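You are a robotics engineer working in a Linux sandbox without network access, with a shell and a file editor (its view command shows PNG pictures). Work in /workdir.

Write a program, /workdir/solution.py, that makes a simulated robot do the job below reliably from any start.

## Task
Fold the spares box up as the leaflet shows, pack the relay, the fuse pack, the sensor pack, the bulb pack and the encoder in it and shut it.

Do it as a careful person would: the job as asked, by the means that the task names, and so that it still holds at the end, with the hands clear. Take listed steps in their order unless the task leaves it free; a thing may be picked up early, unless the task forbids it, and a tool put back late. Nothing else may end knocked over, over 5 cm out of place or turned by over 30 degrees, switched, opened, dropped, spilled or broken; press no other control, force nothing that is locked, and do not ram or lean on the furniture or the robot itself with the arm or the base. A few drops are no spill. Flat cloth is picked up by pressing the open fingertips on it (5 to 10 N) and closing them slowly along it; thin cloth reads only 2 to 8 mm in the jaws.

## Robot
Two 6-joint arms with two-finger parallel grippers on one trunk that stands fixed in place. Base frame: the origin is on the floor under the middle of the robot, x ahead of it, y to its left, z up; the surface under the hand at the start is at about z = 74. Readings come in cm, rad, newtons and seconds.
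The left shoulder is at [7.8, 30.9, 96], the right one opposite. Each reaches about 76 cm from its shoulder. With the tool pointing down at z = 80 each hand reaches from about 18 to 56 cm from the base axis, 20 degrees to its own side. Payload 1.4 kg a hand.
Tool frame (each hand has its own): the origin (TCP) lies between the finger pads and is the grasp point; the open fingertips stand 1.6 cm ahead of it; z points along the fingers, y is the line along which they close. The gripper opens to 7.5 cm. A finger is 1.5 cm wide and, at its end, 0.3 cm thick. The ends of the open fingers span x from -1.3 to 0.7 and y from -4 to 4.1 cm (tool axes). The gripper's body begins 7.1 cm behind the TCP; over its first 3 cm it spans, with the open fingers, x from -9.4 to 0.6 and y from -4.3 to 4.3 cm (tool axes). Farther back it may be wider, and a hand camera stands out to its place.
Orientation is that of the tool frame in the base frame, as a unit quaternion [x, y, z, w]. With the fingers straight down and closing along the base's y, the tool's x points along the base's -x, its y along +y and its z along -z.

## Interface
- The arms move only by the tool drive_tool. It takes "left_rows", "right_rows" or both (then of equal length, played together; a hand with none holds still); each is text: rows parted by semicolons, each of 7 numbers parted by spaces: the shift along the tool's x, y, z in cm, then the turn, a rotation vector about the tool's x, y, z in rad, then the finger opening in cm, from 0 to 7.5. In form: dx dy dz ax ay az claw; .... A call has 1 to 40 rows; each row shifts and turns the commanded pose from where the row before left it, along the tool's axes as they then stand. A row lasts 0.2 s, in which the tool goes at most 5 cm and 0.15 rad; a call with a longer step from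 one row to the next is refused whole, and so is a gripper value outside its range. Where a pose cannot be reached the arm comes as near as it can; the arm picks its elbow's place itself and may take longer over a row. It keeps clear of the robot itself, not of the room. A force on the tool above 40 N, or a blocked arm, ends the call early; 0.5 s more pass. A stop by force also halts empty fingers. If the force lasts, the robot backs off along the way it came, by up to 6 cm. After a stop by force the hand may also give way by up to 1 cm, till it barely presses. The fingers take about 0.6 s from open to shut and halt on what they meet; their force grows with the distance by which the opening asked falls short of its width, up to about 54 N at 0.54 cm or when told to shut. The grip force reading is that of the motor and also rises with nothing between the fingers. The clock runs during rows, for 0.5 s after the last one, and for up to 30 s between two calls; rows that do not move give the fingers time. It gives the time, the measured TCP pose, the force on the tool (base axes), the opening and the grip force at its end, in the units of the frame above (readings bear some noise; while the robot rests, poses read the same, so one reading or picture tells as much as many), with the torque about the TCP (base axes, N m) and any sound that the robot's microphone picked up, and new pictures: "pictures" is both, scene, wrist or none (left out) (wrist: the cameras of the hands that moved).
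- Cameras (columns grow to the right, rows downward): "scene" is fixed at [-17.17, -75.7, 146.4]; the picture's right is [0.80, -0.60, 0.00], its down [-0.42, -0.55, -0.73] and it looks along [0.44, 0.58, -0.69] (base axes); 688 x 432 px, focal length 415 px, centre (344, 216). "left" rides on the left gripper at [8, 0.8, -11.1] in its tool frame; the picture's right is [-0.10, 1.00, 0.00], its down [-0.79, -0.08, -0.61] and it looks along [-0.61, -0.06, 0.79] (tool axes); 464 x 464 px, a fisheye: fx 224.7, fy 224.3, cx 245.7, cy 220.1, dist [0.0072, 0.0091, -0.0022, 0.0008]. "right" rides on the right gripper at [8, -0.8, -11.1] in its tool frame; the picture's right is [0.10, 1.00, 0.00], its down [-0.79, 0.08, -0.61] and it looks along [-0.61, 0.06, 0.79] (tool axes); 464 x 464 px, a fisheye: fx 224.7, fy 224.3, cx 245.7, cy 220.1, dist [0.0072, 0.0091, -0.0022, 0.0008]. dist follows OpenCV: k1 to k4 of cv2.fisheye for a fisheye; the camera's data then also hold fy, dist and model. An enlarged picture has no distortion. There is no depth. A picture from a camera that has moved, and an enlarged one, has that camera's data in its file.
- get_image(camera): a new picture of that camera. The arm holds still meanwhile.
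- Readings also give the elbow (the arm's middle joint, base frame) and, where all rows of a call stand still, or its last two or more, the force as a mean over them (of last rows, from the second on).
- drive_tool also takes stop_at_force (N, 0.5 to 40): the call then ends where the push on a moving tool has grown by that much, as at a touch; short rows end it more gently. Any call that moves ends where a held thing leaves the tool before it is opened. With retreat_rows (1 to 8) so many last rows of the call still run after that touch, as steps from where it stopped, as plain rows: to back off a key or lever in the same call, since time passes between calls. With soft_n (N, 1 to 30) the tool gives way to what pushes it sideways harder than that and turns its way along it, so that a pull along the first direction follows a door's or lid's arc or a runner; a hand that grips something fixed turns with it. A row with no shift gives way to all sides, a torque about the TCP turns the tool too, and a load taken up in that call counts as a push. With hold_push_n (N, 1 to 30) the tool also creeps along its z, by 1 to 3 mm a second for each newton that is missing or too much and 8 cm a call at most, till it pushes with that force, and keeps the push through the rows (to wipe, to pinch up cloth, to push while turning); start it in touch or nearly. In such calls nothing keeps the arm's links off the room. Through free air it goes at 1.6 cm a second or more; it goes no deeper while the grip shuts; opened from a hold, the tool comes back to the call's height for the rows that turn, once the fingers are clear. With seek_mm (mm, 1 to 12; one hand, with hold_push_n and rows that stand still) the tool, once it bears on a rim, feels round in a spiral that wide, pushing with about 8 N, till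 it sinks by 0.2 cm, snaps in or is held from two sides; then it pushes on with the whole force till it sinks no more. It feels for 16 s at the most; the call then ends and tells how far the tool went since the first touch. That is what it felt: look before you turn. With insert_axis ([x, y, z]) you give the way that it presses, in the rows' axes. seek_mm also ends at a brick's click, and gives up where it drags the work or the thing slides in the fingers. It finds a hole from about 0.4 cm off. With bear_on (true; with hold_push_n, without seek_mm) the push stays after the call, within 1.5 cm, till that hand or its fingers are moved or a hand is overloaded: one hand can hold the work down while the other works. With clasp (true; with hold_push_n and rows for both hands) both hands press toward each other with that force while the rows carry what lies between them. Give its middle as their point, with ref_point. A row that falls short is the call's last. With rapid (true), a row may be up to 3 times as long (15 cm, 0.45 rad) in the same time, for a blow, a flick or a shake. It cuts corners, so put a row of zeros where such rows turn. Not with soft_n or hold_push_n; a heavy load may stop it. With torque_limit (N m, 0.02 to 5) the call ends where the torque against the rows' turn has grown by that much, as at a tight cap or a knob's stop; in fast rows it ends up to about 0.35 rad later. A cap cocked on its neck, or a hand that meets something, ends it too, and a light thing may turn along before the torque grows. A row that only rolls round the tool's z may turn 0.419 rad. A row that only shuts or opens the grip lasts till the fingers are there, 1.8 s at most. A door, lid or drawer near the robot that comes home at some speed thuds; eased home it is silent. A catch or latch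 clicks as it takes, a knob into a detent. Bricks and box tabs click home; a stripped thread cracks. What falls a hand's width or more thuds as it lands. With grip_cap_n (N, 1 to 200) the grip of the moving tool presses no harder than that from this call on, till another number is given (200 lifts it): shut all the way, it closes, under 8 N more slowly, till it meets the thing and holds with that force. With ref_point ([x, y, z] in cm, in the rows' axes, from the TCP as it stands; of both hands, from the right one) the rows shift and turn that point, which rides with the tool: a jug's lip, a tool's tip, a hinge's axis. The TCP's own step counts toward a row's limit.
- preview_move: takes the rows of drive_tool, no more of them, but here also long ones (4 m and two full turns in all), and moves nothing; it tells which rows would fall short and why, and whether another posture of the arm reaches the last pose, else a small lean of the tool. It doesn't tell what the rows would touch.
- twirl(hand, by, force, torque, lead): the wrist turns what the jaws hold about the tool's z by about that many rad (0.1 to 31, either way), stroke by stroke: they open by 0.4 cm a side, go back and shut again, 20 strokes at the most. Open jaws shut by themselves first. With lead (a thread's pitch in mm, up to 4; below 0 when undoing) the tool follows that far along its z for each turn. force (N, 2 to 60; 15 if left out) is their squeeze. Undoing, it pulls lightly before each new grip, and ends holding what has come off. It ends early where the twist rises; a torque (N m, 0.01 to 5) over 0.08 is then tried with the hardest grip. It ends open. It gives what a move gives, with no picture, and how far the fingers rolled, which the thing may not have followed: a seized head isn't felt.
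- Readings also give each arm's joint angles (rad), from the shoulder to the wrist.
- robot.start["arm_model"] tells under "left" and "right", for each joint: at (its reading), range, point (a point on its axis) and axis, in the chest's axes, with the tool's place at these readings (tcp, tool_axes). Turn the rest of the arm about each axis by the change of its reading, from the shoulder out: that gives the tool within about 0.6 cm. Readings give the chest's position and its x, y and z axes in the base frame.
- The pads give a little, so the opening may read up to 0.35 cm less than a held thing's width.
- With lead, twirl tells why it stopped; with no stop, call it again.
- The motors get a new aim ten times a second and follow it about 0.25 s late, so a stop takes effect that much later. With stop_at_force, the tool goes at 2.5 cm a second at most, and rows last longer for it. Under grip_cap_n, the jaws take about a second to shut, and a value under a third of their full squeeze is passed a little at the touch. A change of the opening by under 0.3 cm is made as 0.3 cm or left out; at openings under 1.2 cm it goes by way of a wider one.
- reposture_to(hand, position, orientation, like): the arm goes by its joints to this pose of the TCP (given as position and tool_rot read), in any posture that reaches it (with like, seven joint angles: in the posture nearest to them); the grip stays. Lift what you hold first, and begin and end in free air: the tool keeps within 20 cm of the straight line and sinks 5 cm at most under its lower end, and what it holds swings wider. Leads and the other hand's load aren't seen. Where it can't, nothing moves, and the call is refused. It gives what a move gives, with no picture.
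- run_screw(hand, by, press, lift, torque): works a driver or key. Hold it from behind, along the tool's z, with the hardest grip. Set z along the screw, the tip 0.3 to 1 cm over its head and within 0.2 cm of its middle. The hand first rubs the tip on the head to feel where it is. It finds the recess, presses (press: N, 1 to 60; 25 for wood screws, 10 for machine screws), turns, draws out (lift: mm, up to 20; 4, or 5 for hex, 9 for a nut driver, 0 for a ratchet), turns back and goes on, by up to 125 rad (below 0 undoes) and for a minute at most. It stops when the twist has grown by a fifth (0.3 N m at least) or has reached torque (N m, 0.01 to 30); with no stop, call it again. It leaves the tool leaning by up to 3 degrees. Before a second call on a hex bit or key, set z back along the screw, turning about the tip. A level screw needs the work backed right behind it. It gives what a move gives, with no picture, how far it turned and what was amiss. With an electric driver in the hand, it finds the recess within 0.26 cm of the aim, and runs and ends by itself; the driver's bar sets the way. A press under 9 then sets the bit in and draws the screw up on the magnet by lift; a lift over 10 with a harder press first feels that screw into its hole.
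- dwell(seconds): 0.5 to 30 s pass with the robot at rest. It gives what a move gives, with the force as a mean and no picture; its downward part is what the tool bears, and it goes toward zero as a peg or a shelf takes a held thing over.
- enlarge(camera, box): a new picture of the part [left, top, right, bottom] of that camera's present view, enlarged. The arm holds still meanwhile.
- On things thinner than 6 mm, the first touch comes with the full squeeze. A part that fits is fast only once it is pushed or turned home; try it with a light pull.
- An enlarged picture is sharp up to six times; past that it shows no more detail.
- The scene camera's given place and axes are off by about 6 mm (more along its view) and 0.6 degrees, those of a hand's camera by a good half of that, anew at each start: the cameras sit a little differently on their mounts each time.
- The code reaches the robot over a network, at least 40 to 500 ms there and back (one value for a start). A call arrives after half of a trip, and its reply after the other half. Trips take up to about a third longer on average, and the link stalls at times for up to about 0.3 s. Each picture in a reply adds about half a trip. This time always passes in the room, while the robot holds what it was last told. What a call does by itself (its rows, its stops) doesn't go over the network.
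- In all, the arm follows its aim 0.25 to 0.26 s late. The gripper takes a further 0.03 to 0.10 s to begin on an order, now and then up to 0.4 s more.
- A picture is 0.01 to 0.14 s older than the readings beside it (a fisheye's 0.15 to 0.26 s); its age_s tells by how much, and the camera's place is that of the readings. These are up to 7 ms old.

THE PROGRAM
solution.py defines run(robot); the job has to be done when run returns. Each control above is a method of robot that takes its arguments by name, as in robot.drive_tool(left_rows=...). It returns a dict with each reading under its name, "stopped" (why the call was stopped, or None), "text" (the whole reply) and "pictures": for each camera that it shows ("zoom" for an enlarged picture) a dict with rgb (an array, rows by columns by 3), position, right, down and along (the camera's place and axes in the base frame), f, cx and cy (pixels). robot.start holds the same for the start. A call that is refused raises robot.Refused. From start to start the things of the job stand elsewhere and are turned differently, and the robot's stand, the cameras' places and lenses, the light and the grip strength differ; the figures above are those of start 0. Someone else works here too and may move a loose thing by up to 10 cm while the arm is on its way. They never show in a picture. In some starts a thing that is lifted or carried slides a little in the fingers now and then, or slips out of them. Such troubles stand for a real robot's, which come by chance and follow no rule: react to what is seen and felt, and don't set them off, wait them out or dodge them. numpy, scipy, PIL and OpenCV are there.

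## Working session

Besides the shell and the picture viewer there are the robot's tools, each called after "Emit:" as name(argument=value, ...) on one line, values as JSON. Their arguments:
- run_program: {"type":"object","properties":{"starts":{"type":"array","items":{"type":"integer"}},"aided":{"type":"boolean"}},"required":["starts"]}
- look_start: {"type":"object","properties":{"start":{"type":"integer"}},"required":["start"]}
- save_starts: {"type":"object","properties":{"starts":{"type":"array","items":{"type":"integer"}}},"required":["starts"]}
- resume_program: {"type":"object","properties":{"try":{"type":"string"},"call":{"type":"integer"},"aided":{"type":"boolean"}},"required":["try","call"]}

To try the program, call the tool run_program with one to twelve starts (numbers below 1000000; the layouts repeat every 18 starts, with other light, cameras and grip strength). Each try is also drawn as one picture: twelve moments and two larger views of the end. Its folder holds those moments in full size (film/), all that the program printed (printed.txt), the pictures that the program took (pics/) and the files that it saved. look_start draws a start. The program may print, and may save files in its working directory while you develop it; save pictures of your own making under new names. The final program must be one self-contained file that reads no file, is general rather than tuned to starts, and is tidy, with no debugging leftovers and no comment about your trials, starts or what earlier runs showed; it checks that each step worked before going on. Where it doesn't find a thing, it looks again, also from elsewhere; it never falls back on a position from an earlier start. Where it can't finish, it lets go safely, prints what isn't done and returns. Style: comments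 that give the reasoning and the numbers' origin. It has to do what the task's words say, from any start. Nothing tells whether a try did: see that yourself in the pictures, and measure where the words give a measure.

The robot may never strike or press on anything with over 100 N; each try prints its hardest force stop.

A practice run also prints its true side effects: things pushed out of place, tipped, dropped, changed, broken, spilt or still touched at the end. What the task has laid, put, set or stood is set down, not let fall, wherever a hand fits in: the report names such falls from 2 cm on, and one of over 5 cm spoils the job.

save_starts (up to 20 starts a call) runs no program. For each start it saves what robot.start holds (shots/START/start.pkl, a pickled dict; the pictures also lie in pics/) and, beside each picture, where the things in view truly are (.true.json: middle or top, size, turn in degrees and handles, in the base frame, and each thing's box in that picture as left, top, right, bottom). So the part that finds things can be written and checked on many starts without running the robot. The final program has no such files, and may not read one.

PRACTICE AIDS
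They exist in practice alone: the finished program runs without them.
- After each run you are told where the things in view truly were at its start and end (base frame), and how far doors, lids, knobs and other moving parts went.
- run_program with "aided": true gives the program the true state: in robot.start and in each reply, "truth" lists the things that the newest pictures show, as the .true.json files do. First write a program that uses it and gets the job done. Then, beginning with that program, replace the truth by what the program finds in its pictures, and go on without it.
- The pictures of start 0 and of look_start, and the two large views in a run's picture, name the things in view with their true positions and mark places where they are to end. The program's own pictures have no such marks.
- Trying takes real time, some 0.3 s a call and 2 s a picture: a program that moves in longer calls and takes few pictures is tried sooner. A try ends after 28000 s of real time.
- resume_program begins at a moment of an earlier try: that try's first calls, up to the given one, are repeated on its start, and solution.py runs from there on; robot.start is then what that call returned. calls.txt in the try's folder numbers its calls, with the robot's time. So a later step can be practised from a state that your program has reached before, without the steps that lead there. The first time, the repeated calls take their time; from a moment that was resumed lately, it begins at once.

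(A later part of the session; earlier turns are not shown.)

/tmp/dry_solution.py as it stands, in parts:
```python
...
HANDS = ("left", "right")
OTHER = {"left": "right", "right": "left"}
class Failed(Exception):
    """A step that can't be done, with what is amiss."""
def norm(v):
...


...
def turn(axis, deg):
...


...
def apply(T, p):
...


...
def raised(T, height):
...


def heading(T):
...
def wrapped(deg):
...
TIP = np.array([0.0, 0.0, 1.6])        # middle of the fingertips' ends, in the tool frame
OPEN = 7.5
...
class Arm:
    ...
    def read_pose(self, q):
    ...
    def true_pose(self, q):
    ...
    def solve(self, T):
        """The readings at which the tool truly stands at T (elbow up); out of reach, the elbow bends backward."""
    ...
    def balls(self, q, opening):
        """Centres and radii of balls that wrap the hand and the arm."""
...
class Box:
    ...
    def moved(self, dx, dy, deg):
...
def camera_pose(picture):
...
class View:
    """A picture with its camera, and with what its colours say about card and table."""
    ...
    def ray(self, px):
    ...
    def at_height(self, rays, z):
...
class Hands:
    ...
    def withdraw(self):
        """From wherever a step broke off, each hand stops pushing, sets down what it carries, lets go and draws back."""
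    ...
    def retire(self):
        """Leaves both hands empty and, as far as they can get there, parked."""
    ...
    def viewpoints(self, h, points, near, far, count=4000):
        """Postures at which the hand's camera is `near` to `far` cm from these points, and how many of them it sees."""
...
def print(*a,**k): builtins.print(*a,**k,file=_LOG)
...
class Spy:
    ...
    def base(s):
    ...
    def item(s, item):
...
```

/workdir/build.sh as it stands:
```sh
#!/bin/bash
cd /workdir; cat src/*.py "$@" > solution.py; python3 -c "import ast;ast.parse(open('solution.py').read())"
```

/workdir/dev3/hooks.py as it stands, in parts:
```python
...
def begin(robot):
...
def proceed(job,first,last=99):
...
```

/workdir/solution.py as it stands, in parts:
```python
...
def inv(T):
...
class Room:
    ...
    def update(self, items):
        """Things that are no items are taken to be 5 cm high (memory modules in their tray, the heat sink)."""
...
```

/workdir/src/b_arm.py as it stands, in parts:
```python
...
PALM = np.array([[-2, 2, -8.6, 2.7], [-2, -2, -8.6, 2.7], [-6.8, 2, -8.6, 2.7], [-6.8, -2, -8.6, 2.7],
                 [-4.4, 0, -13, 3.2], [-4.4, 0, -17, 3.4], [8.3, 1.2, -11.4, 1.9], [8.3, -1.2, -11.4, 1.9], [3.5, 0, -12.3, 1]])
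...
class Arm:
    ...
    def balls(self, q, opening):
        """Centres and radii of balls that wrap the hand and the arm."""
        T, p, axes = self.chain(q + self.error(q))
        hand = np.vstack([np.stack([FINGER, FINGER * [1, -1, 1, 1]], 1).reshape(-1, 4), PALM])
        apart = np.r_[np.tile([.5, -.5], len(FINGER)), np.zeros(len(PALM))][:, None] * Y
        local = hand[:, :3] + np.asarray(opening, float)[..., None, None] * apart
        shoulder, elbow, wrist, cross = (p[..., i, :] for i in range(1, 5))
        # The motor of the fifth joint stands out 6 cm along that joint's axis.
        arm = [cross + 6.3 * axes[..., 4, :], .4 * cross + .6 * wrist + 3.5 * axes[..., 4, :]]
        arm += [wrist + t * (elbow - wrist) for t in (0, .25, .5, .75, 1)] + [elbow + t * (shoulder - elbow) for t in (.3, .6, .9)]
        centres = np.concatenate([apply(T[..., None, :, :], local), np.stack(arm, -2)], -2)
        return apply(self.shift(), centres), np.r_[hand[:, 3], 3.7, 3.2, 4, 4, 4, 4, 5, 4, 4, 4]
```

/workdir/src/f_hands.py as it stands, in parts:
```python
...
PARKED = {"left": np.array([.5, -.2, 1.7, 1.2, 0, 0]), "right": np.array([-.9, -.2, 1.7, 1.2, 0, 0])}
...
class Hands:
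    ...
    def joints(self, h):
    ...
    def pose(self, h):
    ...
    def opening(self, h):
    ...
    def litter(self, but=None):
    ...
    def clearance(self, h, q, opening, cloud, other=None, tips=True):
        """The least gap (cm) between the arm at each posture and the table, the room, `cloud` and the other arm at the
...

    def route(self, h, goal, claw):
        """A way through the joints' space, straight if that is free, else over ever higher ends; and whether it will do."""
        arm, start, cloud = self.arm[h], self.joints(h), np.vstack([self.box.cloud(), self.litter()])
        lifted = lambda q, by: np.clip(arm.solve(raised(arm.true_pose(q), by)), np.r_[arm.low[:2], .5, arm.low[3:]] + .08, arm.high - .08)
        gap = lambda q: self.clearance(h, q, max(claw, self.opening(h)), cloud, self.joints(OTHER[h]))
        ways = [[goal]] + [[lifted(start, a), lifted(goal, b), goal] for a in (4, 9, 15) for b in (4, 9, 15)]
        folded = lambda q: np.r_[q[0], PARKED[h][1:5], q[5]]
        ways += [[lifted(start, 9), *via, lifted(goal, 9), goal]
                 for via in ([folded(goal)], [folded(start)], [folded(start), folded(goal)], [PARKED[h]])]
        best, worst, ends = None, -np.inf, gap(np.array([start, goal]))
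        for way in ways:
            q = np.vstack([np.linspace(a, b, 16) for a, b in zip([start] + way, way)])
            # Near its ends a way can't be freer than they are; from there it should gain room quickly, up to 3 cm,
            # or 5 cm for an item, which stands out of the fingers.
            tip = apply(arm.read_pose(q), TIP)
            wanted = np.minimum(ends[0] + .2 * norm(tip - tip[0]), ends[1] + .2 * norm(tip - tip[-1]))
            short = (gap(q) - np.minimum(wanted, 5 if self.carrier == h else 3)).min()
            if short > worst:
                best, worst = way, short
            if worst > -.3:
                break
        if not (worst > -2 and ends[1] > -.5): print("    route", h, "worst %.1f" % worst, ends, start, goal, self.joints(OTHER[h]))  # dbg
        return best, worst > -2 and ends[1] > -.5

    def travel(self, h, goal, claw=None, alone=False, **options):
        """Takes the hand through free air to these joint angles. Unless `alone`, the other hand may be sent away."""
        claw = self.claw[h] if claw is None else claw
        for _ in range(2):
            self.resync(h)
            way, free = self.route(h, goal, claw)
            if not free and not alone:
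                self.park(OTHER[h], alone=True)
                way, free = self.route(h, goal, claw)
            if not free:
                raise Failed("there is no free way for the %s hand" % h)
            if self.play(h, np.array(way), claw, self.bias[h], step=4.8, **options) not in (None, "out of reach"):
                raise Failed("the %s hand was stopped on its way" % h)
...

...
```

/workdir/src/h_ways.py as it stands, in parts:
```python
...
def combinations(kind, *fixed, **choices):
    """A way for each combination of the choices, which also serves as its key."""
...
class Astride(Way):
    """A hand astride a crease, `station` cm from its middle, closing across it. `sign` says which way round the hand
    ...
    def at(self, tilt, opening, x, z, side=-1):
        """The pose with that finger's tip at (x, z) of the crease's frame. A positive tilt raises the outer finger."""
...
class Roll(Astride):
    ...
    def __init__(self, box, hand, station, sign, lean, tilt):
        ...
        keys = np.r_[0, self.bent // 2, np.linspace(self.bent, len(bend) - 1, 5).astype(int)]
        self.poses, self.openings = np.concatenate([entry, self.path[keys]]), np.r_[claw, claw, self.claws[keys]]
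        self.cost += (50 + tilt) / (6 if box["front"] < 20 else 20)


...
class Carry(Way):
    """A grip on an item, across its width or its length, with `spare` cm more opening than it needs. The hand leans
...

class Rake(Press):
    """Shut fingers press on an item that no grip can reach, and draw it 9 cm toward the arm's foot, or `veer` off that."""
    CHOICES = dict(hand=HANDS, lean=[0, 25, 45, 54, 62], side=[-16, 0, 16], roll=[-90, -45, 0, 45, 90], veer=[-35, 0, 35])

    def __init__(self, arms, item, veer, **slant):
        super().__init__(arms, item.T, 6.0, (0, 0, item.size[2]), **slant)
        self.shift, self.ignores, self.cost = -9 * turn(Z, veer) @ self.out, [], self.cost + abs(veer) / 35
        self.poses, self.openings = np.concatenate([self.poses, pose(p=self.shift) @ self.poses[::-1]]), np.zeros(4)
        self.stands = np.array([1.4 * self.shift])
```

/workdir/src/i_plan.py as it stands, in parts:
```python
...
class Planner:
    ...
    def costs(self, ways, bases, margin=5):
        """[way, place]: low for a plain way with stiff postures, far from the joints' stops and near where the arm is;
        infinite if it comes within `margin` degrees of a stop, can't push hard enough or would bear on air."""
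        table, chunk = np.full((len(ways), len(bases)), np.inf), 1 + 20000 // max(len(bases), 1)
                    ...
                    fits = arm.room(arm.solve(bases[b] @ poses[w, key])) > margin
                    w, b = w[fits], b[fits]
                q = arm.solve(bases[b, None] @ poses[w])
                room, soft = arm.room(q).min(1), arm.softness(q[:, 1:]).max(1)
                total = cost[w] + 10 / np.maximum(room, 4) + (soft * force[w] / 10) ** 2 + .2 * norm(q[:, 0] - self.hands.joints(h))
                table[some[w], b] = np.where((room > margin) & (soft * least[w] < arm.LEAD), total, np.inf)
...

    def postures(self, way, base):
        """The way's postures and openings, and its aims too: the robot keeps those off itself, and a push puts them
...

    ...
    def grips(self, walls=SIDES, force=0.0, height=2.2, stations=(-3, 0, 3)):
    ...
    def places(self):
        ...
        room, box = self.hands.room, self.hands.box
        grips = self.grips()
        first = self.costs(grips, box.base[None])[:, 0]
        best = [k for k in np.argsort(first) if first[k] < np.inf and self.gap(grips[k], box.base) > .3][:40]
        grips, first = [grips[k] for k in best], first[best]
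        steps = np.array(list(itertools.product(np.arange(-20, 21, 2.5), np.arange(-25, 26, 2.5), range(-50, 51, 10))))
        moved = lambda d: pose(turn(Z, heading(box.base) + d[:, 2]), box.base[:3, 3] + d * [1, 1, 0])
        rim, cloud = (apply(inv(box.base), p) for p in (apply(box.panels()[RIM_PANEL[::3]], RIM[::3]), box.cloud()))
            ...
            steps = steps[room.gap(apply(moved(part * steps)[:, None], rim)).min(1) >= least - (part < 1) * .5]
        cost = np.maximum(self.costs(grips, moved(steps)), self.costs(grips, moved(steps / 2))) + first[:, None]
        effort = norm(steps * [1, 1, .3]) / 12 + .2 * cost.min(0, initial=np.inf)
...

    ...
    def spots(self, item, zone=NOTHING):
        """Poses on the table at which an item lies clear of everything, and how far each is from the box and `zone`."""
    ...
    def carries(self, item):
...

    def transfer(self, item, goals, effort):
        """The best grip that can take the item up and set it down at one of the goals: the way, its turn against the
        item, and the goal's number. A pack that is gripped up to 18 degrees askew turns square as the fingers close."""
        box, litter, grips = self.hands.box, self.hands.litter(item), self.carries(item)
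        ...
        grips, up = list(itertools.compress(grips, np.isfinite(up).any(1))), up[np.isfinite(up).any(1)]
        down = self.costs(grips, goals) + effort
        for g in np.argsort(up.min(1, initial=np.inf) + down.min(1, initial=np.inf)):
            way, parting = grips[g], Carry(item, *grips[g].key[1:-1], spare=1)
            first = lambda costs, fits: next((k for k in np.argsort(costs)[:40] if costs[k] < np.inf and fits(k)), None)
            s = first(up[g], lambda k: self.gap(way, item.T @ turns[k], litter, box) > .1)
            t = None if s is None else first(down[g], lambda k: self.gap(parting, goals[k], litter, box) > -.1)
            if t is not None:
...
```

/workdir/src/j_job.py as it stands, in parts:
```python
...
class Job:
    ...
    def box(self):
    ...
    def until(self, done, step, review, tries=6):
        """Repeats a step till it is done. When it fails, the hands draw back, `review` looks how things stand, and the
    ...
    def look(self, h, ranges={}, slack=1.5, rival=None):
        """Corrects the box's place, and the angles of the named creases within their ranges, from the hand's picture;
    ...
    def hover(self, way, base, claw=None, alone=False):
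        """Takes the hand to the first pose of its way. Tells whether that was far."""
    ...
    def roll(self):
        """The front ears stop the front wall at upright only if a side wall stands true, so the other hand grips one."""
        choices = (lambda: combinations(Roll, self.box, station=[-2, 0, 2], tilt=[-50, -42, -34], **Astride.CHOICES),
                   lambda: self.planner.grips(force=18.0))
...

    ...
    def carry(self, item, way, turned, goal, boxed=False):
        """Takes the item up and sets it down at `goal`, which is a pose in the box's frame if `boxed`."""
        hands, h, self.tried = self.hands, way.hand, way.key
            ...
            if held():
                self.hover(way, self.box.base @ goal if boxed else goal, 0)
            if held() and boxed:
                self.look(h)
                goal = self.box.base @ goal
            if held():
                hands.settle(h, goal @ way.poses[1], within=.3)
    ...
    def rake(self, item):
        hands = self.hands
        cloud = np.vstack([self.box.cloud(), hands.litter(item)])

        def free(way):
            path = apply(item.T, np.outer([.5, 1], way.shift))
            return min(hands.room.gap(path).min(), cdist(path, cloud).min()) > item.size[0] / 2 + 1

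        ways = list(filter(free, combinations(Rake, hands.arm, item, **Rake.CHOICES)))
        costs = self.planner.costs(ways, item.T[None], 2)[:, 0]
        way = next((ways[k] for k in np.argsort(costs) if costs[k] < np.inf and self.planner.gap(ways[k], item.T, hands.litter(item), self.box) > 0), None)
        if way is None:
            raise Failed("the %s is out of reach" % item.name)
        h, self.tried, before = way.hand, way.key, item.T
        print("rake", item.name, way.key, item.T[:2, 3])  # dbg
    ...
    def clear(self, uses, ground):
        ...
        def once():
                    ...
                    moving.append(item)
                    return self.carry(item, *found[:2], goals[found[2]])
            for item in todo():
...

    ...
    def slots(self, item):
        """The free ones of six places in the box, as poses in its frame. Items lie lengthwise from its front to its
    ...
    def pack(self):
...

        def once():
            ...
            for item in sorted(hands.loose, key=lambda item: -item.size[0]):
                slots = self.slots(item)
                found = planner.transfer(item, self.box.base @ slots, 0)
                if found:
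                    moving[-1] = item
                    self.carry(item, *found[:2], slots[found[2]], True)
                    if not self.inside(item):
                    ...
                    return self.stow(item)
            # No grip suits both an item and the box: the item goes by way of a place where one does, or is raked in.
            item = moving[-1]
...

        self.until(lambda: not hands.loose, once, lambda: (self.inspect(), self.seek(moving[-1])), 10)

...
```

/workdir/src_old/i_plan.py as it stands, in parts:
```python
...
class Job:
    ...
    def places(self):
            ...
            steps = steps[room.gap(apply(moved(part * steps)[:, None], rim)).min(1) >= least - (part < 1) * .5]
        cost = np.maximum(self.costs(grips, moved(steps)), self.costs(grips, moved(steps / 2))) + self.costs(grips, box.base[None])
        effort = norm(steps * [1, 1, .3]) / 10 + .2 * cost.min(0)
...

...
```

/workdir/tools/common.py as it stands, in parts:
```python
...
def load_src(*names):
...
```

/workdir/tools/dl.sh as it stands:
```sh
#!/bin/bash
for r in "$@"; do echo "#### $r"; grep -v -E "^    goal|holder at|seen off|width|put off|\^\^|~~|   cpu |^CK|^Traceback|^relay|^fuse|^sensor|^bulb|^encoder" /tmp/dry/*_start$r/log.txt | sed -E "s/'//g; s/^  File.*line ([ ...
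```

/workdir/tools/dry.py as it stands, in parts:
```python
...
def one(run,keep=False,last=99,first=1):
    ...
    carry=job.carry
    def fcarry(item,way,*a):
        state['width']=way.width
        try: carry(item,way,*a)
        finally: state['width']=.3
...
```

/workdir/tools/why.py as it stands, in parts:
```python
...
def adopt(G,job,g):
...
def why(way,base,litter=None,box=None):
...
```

```bash
cd /workdir && python3 - <<'EOF'
def sub(f,a,b,n=1):
    s=open(f).read();assert s.count(a)>=1,(f,a[:60]);open(f,'w').write(s.replace(a,b))
def between(f,a,b,new):
    s=open(f).read();i=s.index(a);j=s.index(b,i);open(f,'w').write(s[:i]+new+s[j:])
between('src/f_hands.py','    def route(self','    def travel(self','''    def route(self, h, goal, claw):
        """A way through the joints' space, straight if that is free, else by way of two postures; and whether it will do."""
        arm, start, cloud = self.arm[h], self.joints(h), np.vstack([self.box.cloud(), self.litter()])
        gap = lambda q: self.clearance(h, q, max(claw, self.opening(h)), cloud, self.joints(OTHER[h]))
        ends, tips = gap(np.array([start, goal])), apply(arm.read_pose(np.array([start, goal])), TIP)
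        length = lambda a, b: norm((a - b) * [2, 2, 1.5, 1, 1, .5])

        def short(a, b):
            # Near its ends a way can't be freer than they are; from there it should gain room quickly, up to 3 cm,
            # or 5 cm for an item, which stands out of the fingers.
            q = np.linspace(a, b, 24)
            wanted = (ends + .2 * norm(apply(arm.read_pose(q), TIP)[..., None, :] - tips)).min(-1)
            return np.maximum(np.minimum(wanted, 5 if self.carrier == h else 3) - gap(q) - .3, 0).max(0)

        if ends[1] < -.5 or not short(start, goal):
            return [goal], ends[1] >= -.5
        # The postures to choose from: those straight over the two ends, and some drawn by lot round them and between.
        over = arm.solve(np.array([raised(arm.true_pose(q), up) for q in (start, goal) for up in (0, 4, 9, 15)]))
        seeds = np.vstack([over, np.linspace(over[2], over[6], 5), [np.r_[q[0], PARKED[h][1:5], q[5]] for q in (start, goal)]])
        via = np.vstack([seeds, *(seeds + np.random.default_rng(0).normal(size=(10, *seeds.shape)) * [.2, .2, .3, .3, .2, .3])])
        via = np.clip(via, np.r_[arm.low[:2], .5, arm.low[3:]] + .08, arm.high - .08)
        first, last = short(start + 0 * via, via), short(via, goal + 0 * via)
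        total = (length(start, via) + 6 * first)[:, None] + length(via[:, None], via) + (length(via, goal) + 6 * last)
        for ranks in np.split(np.argsort(total, axis=None)[:2000], [40, 300]):
            i, j = np.unravel_index(ranks, total.shape)
            between = short(via[i], via[j])
            k = (total[i, j] + 6 * between).argmin()
            worst = max(first[i[k]], between[k], last[j[k]])
            if between[k] < .5:
                break
        if worst >= 1.7: print("    route", h, "worst %.1f" % worst, ends, start, goal, self.joints(OTHER[h]))  # dbg
        return [via[i[k]], via[j[k]], goal], worst < 1.7

''')
between('src/i_plan.py','        steps = np.array(list(itertools.product(np.arange(-20','        moved = lambda d','''        # Only while the box lies about crosswise before the robot can the hands get at all of its parts.
        steps = np.array(list(itertools.product(np.arange(26, 51, 1.5), np.arange(-27.5, 11, 2.5), range(-35, 36, 7))))
        steps -= [*box.base[:2, 3], wrapped(2 * heading(box.base)) / 2]
''')
sub('src/i_plan.py','''    def transfer(self, item, goals, effort):
        """The best grip that can take the item up and set it down at one of the goals: the way, its turn against the
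        item, and the goal's number. A pack that is gripped up to 18 degrees askew turns square as the fingers close."""''','''    def transfer(self, item, goals, effort=0, boxed=False):
        """The best grip that can take the item up and set it down at one of the goals: the way, its turn against the
        item, and the goal's number. A pack that is gripped up to 18 degrees askew turns square as the fingers close.
        In the box the fingers need room only to let go; on the table, to take the item again."""''')
sub('src/i_plan.py','''            way, parting = grips[g], Carry(item, *grips[g].key[1:-1], spare=1)''','''            way, parting = grips[g], Carry(item, *grips[g].key[1:-1], spare=1 if boxed else 3)''')
sub('src/i_plan.py','''self.gap(parting, goals[k], litter, box) > -.1)''','''self.gap(parting, goals[k], litter, box) > (-.1 if boxed else 1))''')
sub('src/i_plan.py','''down = self.costs(grips, goals) + effort''','''down = self.costs(grips, goals, 5 if boxed else 10) + effort''')
sub('src/i_plan.py','''np.argsort(costs)[:40] if costs''','''np.argsort(costs)[:120] if costs''')
sub('src/j_job.py','planner.transfer(item, self.box.base @ slots, 0)','planner.transfer(item, self.box.base @ slots, boxed=True)')
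between('src/h_ways.py','class Rake(Press):','self.poses, self.openings = np.concatenate([self.poses, pose(p=self.shift)','''class Rake(Press):
    """Shut fingers press on an item that no grip can get at, and slide it by `shift`."""
    CHOICES = dict(hand=HANDS, lean=[0, 25, 45, 54, 62], side=[-32, -16, 0, 16, 32], roll=[-90, -45, 0, 45, 90])

    def __init__(self, arms, item, shift, **slant):
        super().__init__(arms, item.T, 6.0, (0, 0, item.size[2]), **slant)
        self.shift, self.ignores = shift, []
        ''')
between('src/j_job.py','''        cloud = np.vstack([self.box.cloud(), hands.litter(item)])

        def free''','        h, self.tried, before = way.hand','''        cloud = np.vstack([self.box.cloud(), hands.litter(item)])
        # It goes 9 cm, best toward x = 42, the middle of the hands' reach, and to where there is room round it.
        shifts = 9 * turn(Z, np.arange(0, 360, 20.0))[:, 0]
        path = apply(item.T, shifts * np.array([.5, 1])[:, None, None])
        room = np.minimum(hands.room.gap(path), cKDTree(cloud).query(path)[0]) - item.size[0] / 2
        worth = np.minimum(room[1], 5) - abs(path[1, :, 0] - 42)
        ways = (way for k in np.argsort(-worth) if room[:, k].min() > 1
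                for way in self.planner.ranked(combinations(Rake, hands.arm, item, shifts[k], **Rake.CHOICES), item.T, 2))
        way = next((way for way in ways if self.planner.gap(way, item.T, hands.litter(item), self.box) > 0), None)
        if way is None:
            raise Failed("the %s is out of reach" % item.name)
''')
sub('src/i_plan.py','''    def postures(self, way, base):''','''    def ranked(self, ways, base, margin=5):
        """The ways that are possible at this place, cheapest first."""
        costs = self.costs(ways, base[None], margin)[:, 0]
        return [ways[k] for k in np.argsort(costs) if costs[k] < np.inf]

    def postures(self, way, base):''')
between('src/i_plan.py','''        grips = self.grips()
        first =''','        # Only while','''        grips = [way for way in self.ranked(self.grips(), box.base) if self.gap(way, box.base) > .3][:60]
''')
sub('src/i_plan.py',"self.costs(grips, moved(steps / 2))) + first[:, None]","self.costs(grips, moved(steps / 2))) + self.costs(grips, box.base[None])")
EOF
cd tools; export OMP_NUM_THREADS=1 OPENBLAS_NUM_THREADS=1; time python3 dry.py
```

```text
045_start0 ok t=1114 maxcpu 8 draws 6 carries 10 rakes 1 fails 0 room 0
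045_start1 ok t=970 maxcpu 5 draws 5 carries 5 rakes 0 fails 0 room 1
045_start2 ok t=1043 maxcpu 3 draws 6 carries 7 rakes 1 fails 0 room 0
045_start4 ok t=1034 maxcpu 4 draws 5 carries 7 rakes 0 fails 0 room 1
045_start6 ok t=988 maxcpu 5 draws 4 carries 6 rakes 0 fails 0 room 0
045_start9 ok t=1022 maxcpu 5 draws 5 carries 7 rakes 1 fails 0 room 0
045_start11 ok t=1003 maxcpu 4 draws 4 carries 7 rakes 0 fails 0 room 0
045_start14 Failed("the hands can't get to the box") t=152 maxcpu 7 draws 0 carries 0 rakes 0 fails 10 room 0
036_start3 ok t=1018 maxcpu 6 draws 5 carries 8 rakes 0 fails 0 room 0
036_start5 ok t=1032 maxcpu 5 draws 5 carries 7 rakes 1 fails 0 room 0
036_start8 ok t=988 maxcpu 5 draws 4 carries 6 rakes 0 fails 0 room 0
036_start17 Failed("the box can't be made out") t=190 maxcpu 3 draws 0 carries 0 rakes 0 fails 1 room 0
real	3m35.320s
user	6m39.959s
sys	0m11.737s
```

```bash
cd /workdir/tools; ./dl.sh 14 | head -12; ./dl.sh 1 | grep -v "^ 1 =====" | cut -c4-130; cat > d3.py <<'EOF'
from why import *
G,job=one('036_start17',True);adopt(G,job,globals())
pts=apply(H.box.base,[(x,y,3) for x in(-11,11) for y in(-11,0,14)])
for h in HANDS:
    arm=H.arm[h];print(h,len(H.viewpoints(h,pts,20,38)[0]),H.clearance(h,PARKED[h],OPEN,H.box.cloud(),PARKED[OTHER[h]]))
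    c,r=arm.balls(PARKED[h],OPEN);print((H.room.gap(c)-r).round(1))
EOF
OMP_NUM_THREADS=1 python3 d3.py
```

```text
#### 14
 1 box [ 29.34 -26.47] -178.9646466597792
 1 ===== folding the sides up
 1 (Fold, left side, -5, 42, right, -1, -15) None cost 3.0
 1 (Fold, left side, -5, 42, right, -1, -15) None cost 2.2
10    FAILED the hands cant get to the box
 1     @one
 1     try: G.proceed(job,first,last);H.retire();out=ok
 1     @proceed
 1     step()
 1     @<lambda>
 1     ("folding the sides up", lambda: self.fold(SIDES, 80, 149)),
# 1
box [ 40.82 -21.5 ] -153.86082520636174
(Fold, right side, -5, 28, right, -1, 0) None cost 2.8
(Fold, right side, -5, 28, right, -1, 0) None cost 2.1
  plan: here 4.9 there 3.3 (Fold, left side, -5, 49, right, 1, 15)
draw (Hold, right side, right, 3, -1, 0, 0.0, 2.2) [ 35.  -27.5] -145
(Fold, left side, -5, 49, right, 1, 15) None cost 2.5
(Fold, left side, -5, 42, right, 1, 15) None cost 2.2
(Fold, top, 2, 42, right, 1, 15) None cost 3.0
(Poke, left back ear, right, 0, 1, 1) (Press, (0, -10.5, 0.15), left, 15, -16, 90) cost 5.4
(Poke, right back ear, right, 30, 0.66, 1) (Press, (0, -10.5, 0.15), left, 15, 0, 45) cost 5.6
  plan: here None there 4.9 (Poke, left front ear, left, 0, 0, 0.35)
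draw (Hold, right side, right, 3, -1, 0, 0.0, 2.2) [ 35.  -22.5] -145
(Poke, left front ear, left, 0, 0, 0.35) (Press, (0, 0, 0.15), right, 0, 16, 0) cost 4.2
  plan: here None there 6.1 (Poke, right front ear, left, -60, 0.33, 0.35)
draw (Hold, left side, right, -3, -1, 0, 0.0, 2.2) [ 39.5 -22.5] -173
(Poke, right front ear, left, -60, 0.33, 0.35) (Press, (0, 4, 0.15), right, 0, 16, 0) cost 5.1
(Roll, 2, -34, left, 1, -30) (Hold, left side, right, 3, -1, 12, 18.0, 2.2) cost 5.9
(Roll, 2, -34, left, 1, -30) (Hold, left side, right, 3, -1, 12, 18.0, 2.2) cost 5.8
      ROOM -22 new rock
(Seat, right, 4, 1, 0) None cost 1.1
(Fold, flap, 5, 49, right, -1, 0) None cost 2.1
(Fold, flap, 5, 42, right, -1, 0) None cost 1.5
(Fold, right wing, -3.0, 28, right, -1, 0) None cost 2.9
(Fold, right wing, -3.0, 28, right, -1, 0) None cost 2.3
  plan: here 4.8 there 3.7 (Fold, left wing, -1.5, 49, right, -1, -15)
draw (Hold, right side, right, -3, 1, 0, 0.0, 2.2) [ 41. -15.] 145
(Fold, left wing, -1.5, 49, right, -1, -15) None cost 2.0
(Fold, left wing, -1.5, 42, right, -1, -15) None cost 1.7
(Raise, left wing, -2, right, -1, 30) (Hold, right side, left, -4, -1, 0, 16.0, 2.9) cost 3.6
  plan: here None there 4.9 (Shut, -2.5, -42, right, -1, 0)
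draw (Hold, right side, right, 3, 1, 0, 0.0, 2.2) [ 38. -15.] 159
(Shut, -2.5, -42, right, -1, 0) (Press, (2.5, -7.82, 4.85), left, 15, -32, -45) cost 4.5
carry sensor pack (Carry, right, 0, 0, 3) [33.45  2.81] -> [5.  3.6]
carry fuse pack (Carry, right, 0, 0, 3) [26.56 11.  ] -> [0.   4.15]
carry bulb pack (Carry, left, 0, 15, 3) [51.53  8.58] -> [ 5.  -3.3]
carry encoder (Carry, left, 0, 30, 3) [50.94  1.29] -> [ 0.  -3.8]
carry relay (Carry, right, 0, 15, 3) [36.73 10.31] -> [-5.   5.1]
(Shut, -2.5, -42, right, -1, 0) (Press, (2.5, -7.82, 4.85), left, 15, -32, -45) cost 4.4
left 0 4.637225854726253
[18.9 20.8 19.6 21.5 20.9 22.6 22.9 23.9 22.4 24.  24.8 23.7 24.  20.5 24.3 24.8 23.8 22.  26.  27.4 21.1 21.1 25.3 21.3 26.  29.4 33.8 31.7 29.8 26.9 20.1 12.4  4.6]
right 0 4.736123593018348
[17.2 14.8 18.3 16.  20.1 18.  21.7 19.3 22.  20.2 23.7 21.4 25.8 23.  22.7 22.1 25.2 24.3 26.8 30.1 21.3 21.3 24.9 32.5 35.5 35.8 33.8 31.9 29.9 27.  20.2 12.5  4.7]
```

```bash
cd /workdir && cat > tools/ed.py <<'EOF'
def sub(f,a,b):
    f='/workdir/src/'+f;s=open(f).read();assert s.count(a)>=1,(f,a[:60]);open(f,'w').write(s.replace(a,b))
def between(f,a,b,new):
    f='/workdir/src/'+f;s=open(f).read();i=s.index(a);j=s.index(b,i);open(f,'w').write(s[:i]+new+s[j:])
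EOF
cd tools; python3 - <<'EOF'
from ed import *
sub('b_arm.py',"for t in (.3, .6, .9)]","for t in (.3, .6)]")
sub('b_arm.py',"4, 4, 4, 4, 5, 4, 4, 4]","4, 4, 4, 4, 5, 4, 4]")
sub('i_plan.py','''                    w, b = w[fits], b[fits]
''','''                    w, b = w[fits], b[fits]
                    fits = (self.hands.room.gap(apply((bases[b] @ poses[w, key])[:, None], PALM[:, :3])) > PALM[:, 3]).all(1)
                    w, b = w[fits], b[fits]
''')
sub('i_plan.py',"infinite if it comes within `margin` degrees of a stop, can't push hard enough or would bear on air.","infinite if it comes within `margin` degrees of a stop, meets the room, can't push hard enough or would bear on air.")
sub('h_ways.py',"""        self.poses, self.openings = np.concatenate([entry, self.path[keys]]), np.r_[claw, claw, self.claws[keys]]
        self.cost += (50 + tilt) / (6 if box["front"] < 20 else 20)""","""        self.poses = np.concatenate([entry, self.path[keys], self.at([10], 0, -.34, 1.8)])
        self.openings, self.cost = np.r_[claw, claw, self.claws[keys], 0], self.cost + (50 + tilt) / 20""")
sub('j_job.py',"""        choices = (lambda: combinations(Roll, self.box, station=[-2, 0, 2], tilt=[-50, -42, -34], **Astride.CHOICES),""","""        tilts = [-50] if self.box["front"] < 20 else [-50, -42, -34]       # only a flat hand gets under a low edge
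        choices = (lambda: combinations(Roll, self.box, station=[-2, 0, 2], tilt=tilts, **Astride.CHOICES),""")
EOF
export OMP_NUM_THREADS=1 OPENBLAS_NUM_THREADS=1; time python3 dry.py
```

```text
045_start0 Failed('the sensor pack does not get into the box') t=1525 maxcpu 6 draws 5 carries 28 rakes 1 fails 10 room 0
045_start1 ok t=1024 maxcpu 5 draws 5 carries 7 rakes 0 fails 0 room 0
045_start2 ok t=1027 maxcpu 3 draws 6 carries 7 rakes 1 fails 0 room 0
045_start4 ok t=1079 maxcpu 4 draws 6 carries 9 rakes 0 fails 0 room 0
045_start6 ok t=990 maxcpu 4 draws 4 carries 7 rakes 0 fails 0 room 0
045_start9 ok t=1014 maxcpu 6 draws 5 carries 7 rakes 1 fails 0 room 0
045_start11 ok t=983 maxcpu 4 draws 4 carries 7 rakes 0 fails 0 room 0
045_start14 ok t=1140 maxcpu 8 draws 7 carries 10 rakes 0 fails 0 room 0
036_start3 ok t=1014 maxcpu 5 draws 5 carries 8 rakes 0 fails 0 room 0
036_start5 ok t=1033 maxcpu 5 draws 6 carries 7 rakes 1 fails 0 room 0
036_start8 ok t=985 maxcpu 5 draws 4 carries 6 rakes 0 fails 0 room 0
036_start17 ok t=997 maxcpu 5 draws 4 carries 7 rakes 0 fails 0 room 0
real	3m45.532s
user	6m44.271s
sys	0m12.363s
```

```bash
cd /workdir/tools; ./dl.sh 0 | grep -E "carry|rake|draw|Shut" | head -26 | cut -c4-130; ./dl.sh 2 9 5 | grep -E "^ 1 rake"
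```

```text
draw (Hold, left side, right, 3, -1, 0, 0.0, 2.2) [ 33.5 -17.5] 145
carry fuse pack (Carry, left, 0, 0, 3) [32.24  5.57] -> [52.5 10. ]
carry bulb pack (Carry, left, 0, 15, 3) [43.05  3.56] -> [57.5 25. ]
carry encoder (Carry, left, 0, -15, 3) [25.42  3.69] -> [42.5 10. ]
draw (Hold, left side, right, 3, -1, 0, 0.0, 2.2) [ 30.5 -10. ] -159
carry encoder (Carry, left, 0, 30, 3) [42.49 10.01] -> [62.5 17.5]
draw (Hold, left side, right, 0, -1, 0, 0.0, 2.2) [36.5 -7.5] -173
draw (Hold, right side, left, -3, -1, 0, 0.0, 2.2) [ 35. -15.] 159
draw (Hold, right side, right, 3, 1, 0, 0.0, 2.2) [ 41. -15.] 173
(Shut, 0, -42, right, -1, 15) (Press, (-2.5, -7.82, 4.85), left, 30, -16, -45) cost 5.0
carry fuse pack (Carry, left, 0, 15, 3) [52.48 10.01] -> [ 5.   -2.95]
carry bulb pack (Carry, left, 0, 30, 3) [57.48 25.  ] -> [ 0.  -3.3]
carry encoder (Carry, left, 0, 30, 3) [62.48 17.5 ] -> [5. 5.]
carry relay (Carry, left, 1, -30, 3) [21.18 13.08] -> [32.5  5. ]
carry relay (Carry, right, 0, 0, 3) [32.49  5.01] -> [0.  5.1]
rake sensor pack (Rake, left, 25, 0, 90) [60.65  6.71]
carry sensor pack (Carry, left, 0, 0, 3) [51.65  6.4 ] -> [32.5  2.5]
carry sensor pack (Carry, left, 0, 0, 3) [32.49  2.51] -> [32.5  2.5]
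 1 rake encoder (Rake, left, 62, -16, 90) [77.62 13.94]
 1 rake encoder (Rake, left, 62, 0, 90) [75.9  11.54]
 1 rake sensor pack (Rake, left, 0, -32, 45) [20.4  14.12]
```

```bash
cd /workdir/tools; python3 - <<'EOF'
from ed import *
s=open('/workdir/src/i_plan.py').read();i=s.index('    def transfer(self')
open('/workdir/src/i_plan.py','w').write(s[:i]+'''    def landing(self, item, way, goals, costs, boxed):
        """The number of the cheapest goal at which this grip can set the item down. In the box the fingers need room
        only to let go; on the table, to take the item again."""
        parting, litter = Carry(item, *way.key[1:-1], spare=1 if boxed else 3), self.hands.litter(item)
        return next((k for k in np.argsort(costs)[:120]
                     if costs[k] < np.inf and self.gap(parting, goals[k], litter, self.hands.box) > (-.1 if boxed else 1)), None)

    def transfer(self, item, goals, effort=0, boxed=False):
        """The best grip that can take the item up and set it down at one of the goals: the way, its turn against the
        item, and the goal. A pack that is gripped up to 18 degrees askew turns square as the fingers close."""
        box, litter, grips = self.hands.box, self.hands.litter(item), self.carries(item)
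        yaws = np.arange(0, 360, 15.0) if item.name == "encoder" else np.array([0, 180, 18, -18, 162, 198.0])
        turns = pose(turn(Z, yaws))
        up = self.costs(grips, item.T @ turns, 3) + (item.name != "encoder") * (yaws % 180 > 0)
        grips, up = list(itertools.compress(grips, np.isfinite(up).any(1))), up[np.isfinite(up).any(1)]
        down = self.costs(grips, goals, 5 if boxed else 10) + effort
        for g in np.argsort(up.min(1, initial=np.inf) + down.min(1, initial=np.inf)):
            s = next((k for k in np.argsort(up[g]) if up[g, k] < np.inf and self.gap(grips[g], item.T @ turns[k], litter, box) > .1), None)
            t = None if s is None else self.landing(item, grips[g], goals, down[g], boxed)
            if t is not None:
                return grips[g], turns[s], goals[t]
        return None

    def relay(self, item, slots):
        """A transfer to a spot on the table from which another grip can take the item on to one of the slots."""
        grips, (goals, _) = self.carries(item), self.spots(item)
        grips = [way for way, costs in zip(grips, self.costs(grips, slots, 8)) if self.landing(item, way, slots, costs, True) is not None]
        costs = self.costs(grips, goals, 10)
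        best = costs.min(0, initial=np.inf)
        good = [k for k in np.argsort(best)[:600] if self.landing(item, grips[costs[:, k].argmin()], goals[[k]], best[[k]], False) == 0] if grips else []
        return self.transfer(item, goals[good], best[good])
''')
between('j_job.py','''            # No grip suits both an item''','''        self.until(lambda: not hands.loose''','''            # No grip suits both an item and the box: the item goes by way of a place where one does, or is raked to one.
            item = moving[-1]
            found = planner.relay(item, self.box.base @ self.slots(item))
            self.carry(item, *found) if found else self.rake(item)

''')
sub('j_job.py',"return self.carry(item, *found[:2], goals[found[2]])","return self.carry(item, *found)")
sub('j_job.py',"""                slots = self.slots(item)
                found = planner.transfer(item, self.box.base @ slots, boxed=True)
                if found:
                    moving[-1] = item
                    self.carry(item, *found[:2], slots[found[2]], True)""","""                found = planner.transfer(item, self.box.base @ self.slots(item), boxed=True)
                if found:
                    moving[-1] = item
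                    self.carry(item, *found, boxed=True)""")
sub('j_job.py','''        """Takes the item up and sets it down at `goal`, which is a pose in the box's frame if `boxed`."""''','''        """Takes the item up and sets it down at `goal`, which moves along with the box if `boxed`."""''')
sub('j_job.py',"self.hover(way, self.box.base @ goal if boxed else goal, 0)","self.hover(way, goal, 0)")
sub('j_job.py',"""                self.look(h)
                goal = self.box.base @ goal
""","""                slot = inv(self.box.base) @ goal
                self.look(h)
                goal = self.box.base @ slot
""")
sub('i_plan.py','def relay(','def by_way(');sub('j_job.py','planner.relay(','planner.by_way(')
EOF
export OMP_NUM_THREADS=1 OPENBLAS_NUM_THREADS=1; python3 dry.py 045_start0 045_start14; ./dl.sh 0 | grep -E "carry|rake|draw|Shut" | tail -9 | cut -c4-130; cd ..; ./build.sh dev3/hooks.py; wc solution.py
```

```text
045_start0 TypeError("one.<locals>.fcarry() got an unexpected keyword argument 'boxed'") t=875 maxcpu 7 draws 5 carries 4 rakes 0 fails 0 room 0
045_start14 TypeError("one.<locals>.fcarry() got an unexpected keyword argument 'boxed'") t=961 maxcpu 9 draws 7 carries 5 rakes 0 fails 0 room 0
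carry encoder (Carry, left, 0, -15, 3) [25.42  3.69] -> [42.5 10. ]
draw (Hold, left side, right, 3, -1, 0, 0.0, 2.2) [ 30.5 -10. ] -159
carry encoder (Carry, left, 0, 30, 3) [42.49 10.01] -> [62.5 17.5]
draw (Hold, left side, right, 0, -1, 0, 0.0, 2.2) [36.5 -7.5] -173
draw (Hold, right side, left, -3, -1, 0, 0.0, 2.2) [ 35. -15.] 159
draw (Hold, right side, right, 3, 1, 0, 0.0, 2.2) [ 41. -15.] 173
(Shut, 0, -42, right, -1, 15) (Press, (-2.5, -7.82, 4.85), left, 30, -16, -45) cost 5.0
    self.carry(item, *found, boxed=True)
TypeError: one.<locals>.fcarry() got an unexpected keyword argument boxed
  2241  16759 132249 solution.py
```

```bash
cd /workdir/tools; sed -i 's/def fcarry(item,way,\*a):/def fcarry(item,way,*a,**k):/; s/try: carry(item,way,\*a)/try: carry(item,way,*a,**k)/' dry.py; export OMP_NUM_THREADS=1 OPENBLAS_NUM_THREADS=1; python3 dry.py 045_start0 045_start14; ./dl.sh 0 | grep -E "carry|rake|draw|Shut" | tail -9 | cut -c4-130; cd ..; cat > dev3/x1.py <<'EOF'
def run(robot):
    job,k=begin(robot)
    try:
        proceed(job,0,1)
        for item in job.hands.loose:
            if item.T[0,3]>72 or item.T[0,3]<21:
                try: job.rake(item)
                except Failed as e: print('RAKE FAILED',e);job.hands.withdraw()
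        proceed(job,1);print('ALL DONE');builtins.print('ALL DONE',job.hands.clicks)
    except Exception as e: print(traceback.format_exc()[-1500:]);builtins.print('FAILED',repr(e))
    try: job.hands.retire()
    except Exception as e: print(traceback.format_exc()[-1500:])
    print('END %.0fs'%job.hands.robot.t)
EOF
./build.sh dev3/hooks.py dev3/x1.py; python3 -m pyflakes solution.py 2>/dev/null | head
```

```text
045_start0 Failed('the sensor pack does not get into the box') t=1346 maxcpu 7 draws 5 carries 9 rakes 20 fails 10 room 0
045_start14 ok t=1150 maxcpu 9 draws 7 carries 10 rakes 0 fails 0 room 0
rake sensor pack (Rake, left, 25, 0, 45) [44.53 -2.72]
rake sensor pack (Rake, left, 25, 0, 45) [42.66  6.09]
rake sensor pack (Rake, left, 25, 0, 45) [44.53 -2.72]
rake sensor pack (Rake, left, 25, 0, 45) [42.66  6.09]
rake sensor pack (Rake, left, 25, 0, 45) [44.53 -2.72]
rake sensor pack (Rake, left, 25, 0, 45) [42.66  6.09]
rake sensor pack (Rake, left, 25, 0, 45) [44.53 -2.72]
rake sensor pack (Rake, left, 25, 0, 45) [42.66  6.09]
rake sensor pack (Rake, left, 25, 0, 45) [44.53 -2.72]
```

```bash
cd /workdir/tools; cat > d2.py <<'EOF'
from why import *
G,job=one(sys.argv[1],True);adopt(G,job,globals())
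item=H.loose[0];print(item.name,item.T[:2,3],heading(item.T),H.box.base[:2,3],heading(H.box.base),{n:i.T[:2,3] for n,i in job.packed.items()})
grips=P.carries(item);slots=job.slots(item);print(slots[:,:2,3])
down=P.costs(grips,H.box.base@slots)
for g,w in enumerate(grips):
    if w.key[-1]!=3 or abs(w.key[-2])>15: continue
    for k in np.flatnonzero(np.isfinite(down[g])): print('down',k,end=' ');p=Carry(item,*w.key[1:-1],spare=1);p.key=w.key;why(p,H.box.base@slots[k],None,H.box)
EOF
OMP_NUM_THREADS=1 python3 d2.py 045_start0
```

```text
sensor pack [42.66  6.09] 62.0 [ 41.02 -14.99] 172.9999936530193 {'fuse pack': array([ 5.01, -2.96]), 'bulb pack': array([ 0.01, -3.31]), 'encoder': array([5.01, 4.99]), 'relay': array([-0.02,  5.09])}
[[-5.  -2.4]
 [-5.   3.6]
 [-5.  -2.4]
 [-5.   3.6]]
down 0 ('Carry', 'right', 0, -15, 3) plat 6.0@(2, 31) stops 2.5 room -1.2@(0, 23) table 3.9@(2, 2) box 0.3@(2, 7) litter False
down 1 ('Carry', 'right', 0, -15, 3) plat 7.4@(2, 31) stops 6.1 room -1.2@(0, 23) table 3.9@(2, 2) box 0.3@(2, 13) litter False
down 2 ('Carry', 'right', 0, -15, 3) plat 9.1@(2, 31) stops 2.5 room -0.7@(0, 23) table 3.9@(2, 3) box 0.4@(2, 12) litter False
down 3 ('Carry', 'right', 0, -15, 3) plat 9.4@(2, 31) stops 5.5 room -0.2@(0, 23) table 3.9@(2, 3) box 0.4@(2, 6) litter False
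down 0 ('Carry', 'right', 0, 0, 3) plat 7.8@(2, 31) stops 8.1 room -1.7@(0, 23) table 4.4@(2, 0) box 0.7@(2, 7) litter False
down 1 ('Carry', 'right', 0, 0, 3) plat 8.6@(2, 31) stops 10.0 room -1.2@(0, 23) table 4.4@(2, 0) box 0.6@(2, 5) litter False
down 3 ('Carry', 'right', 0, 0, 3) plat 9.4@(2, 31) stops 3.5 room -0.7@(0, 23) table 4.5@(2, 1) box 0.6@(2, 4) litter False
down 0 ('Carry', 'right', 0, 15, 3) plat 8.8@(2, 31) stops 12.4 room -1.2@(0, 23) table 4.6@(2, 0) box 0.6@(2, 5) litter False
down 1 ('Carry', 'right', 0, 15, 3) plat 9.4@(2, 31) stops 12.9 room -0.7@(0, 23) table 4.6@(2, 0) box 0.6@(2, 5) litter False
```

```bash
cd /workdir/tools; python3 - <<'EOF'
from common import *
g=load_src('a','b','c','d');globals().update(g)
p=start(0)['pictures']['scene'];v=View(p,camera_pose(p),np.zeros((0,3)),[])
b=v.at_height(v.ray(np.array([527.,243])),74);print(b)
for z in (96,98,100,102,104): print(z,v.at_height(v.ray(np.array([[585.,128],[441,62]])),z).ravel())
EOF
```

```text
[ 57.95 -48.56  74.  ]
96 [ 76.12 -43.35  96.    76.52   1.2   96.  ]
98 [ 72.42 -44.64  98.    72.8   -1.85  98.  ]
100 [ 68.72 -45.92 100.    69.08  -4.9  100.  ]
102 [ 65.02 -47.2  102.    65.36  -7.96 102.  ]
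104 [ 61.32 -48.49 104.    61.65 -11.01 104.  ]
```

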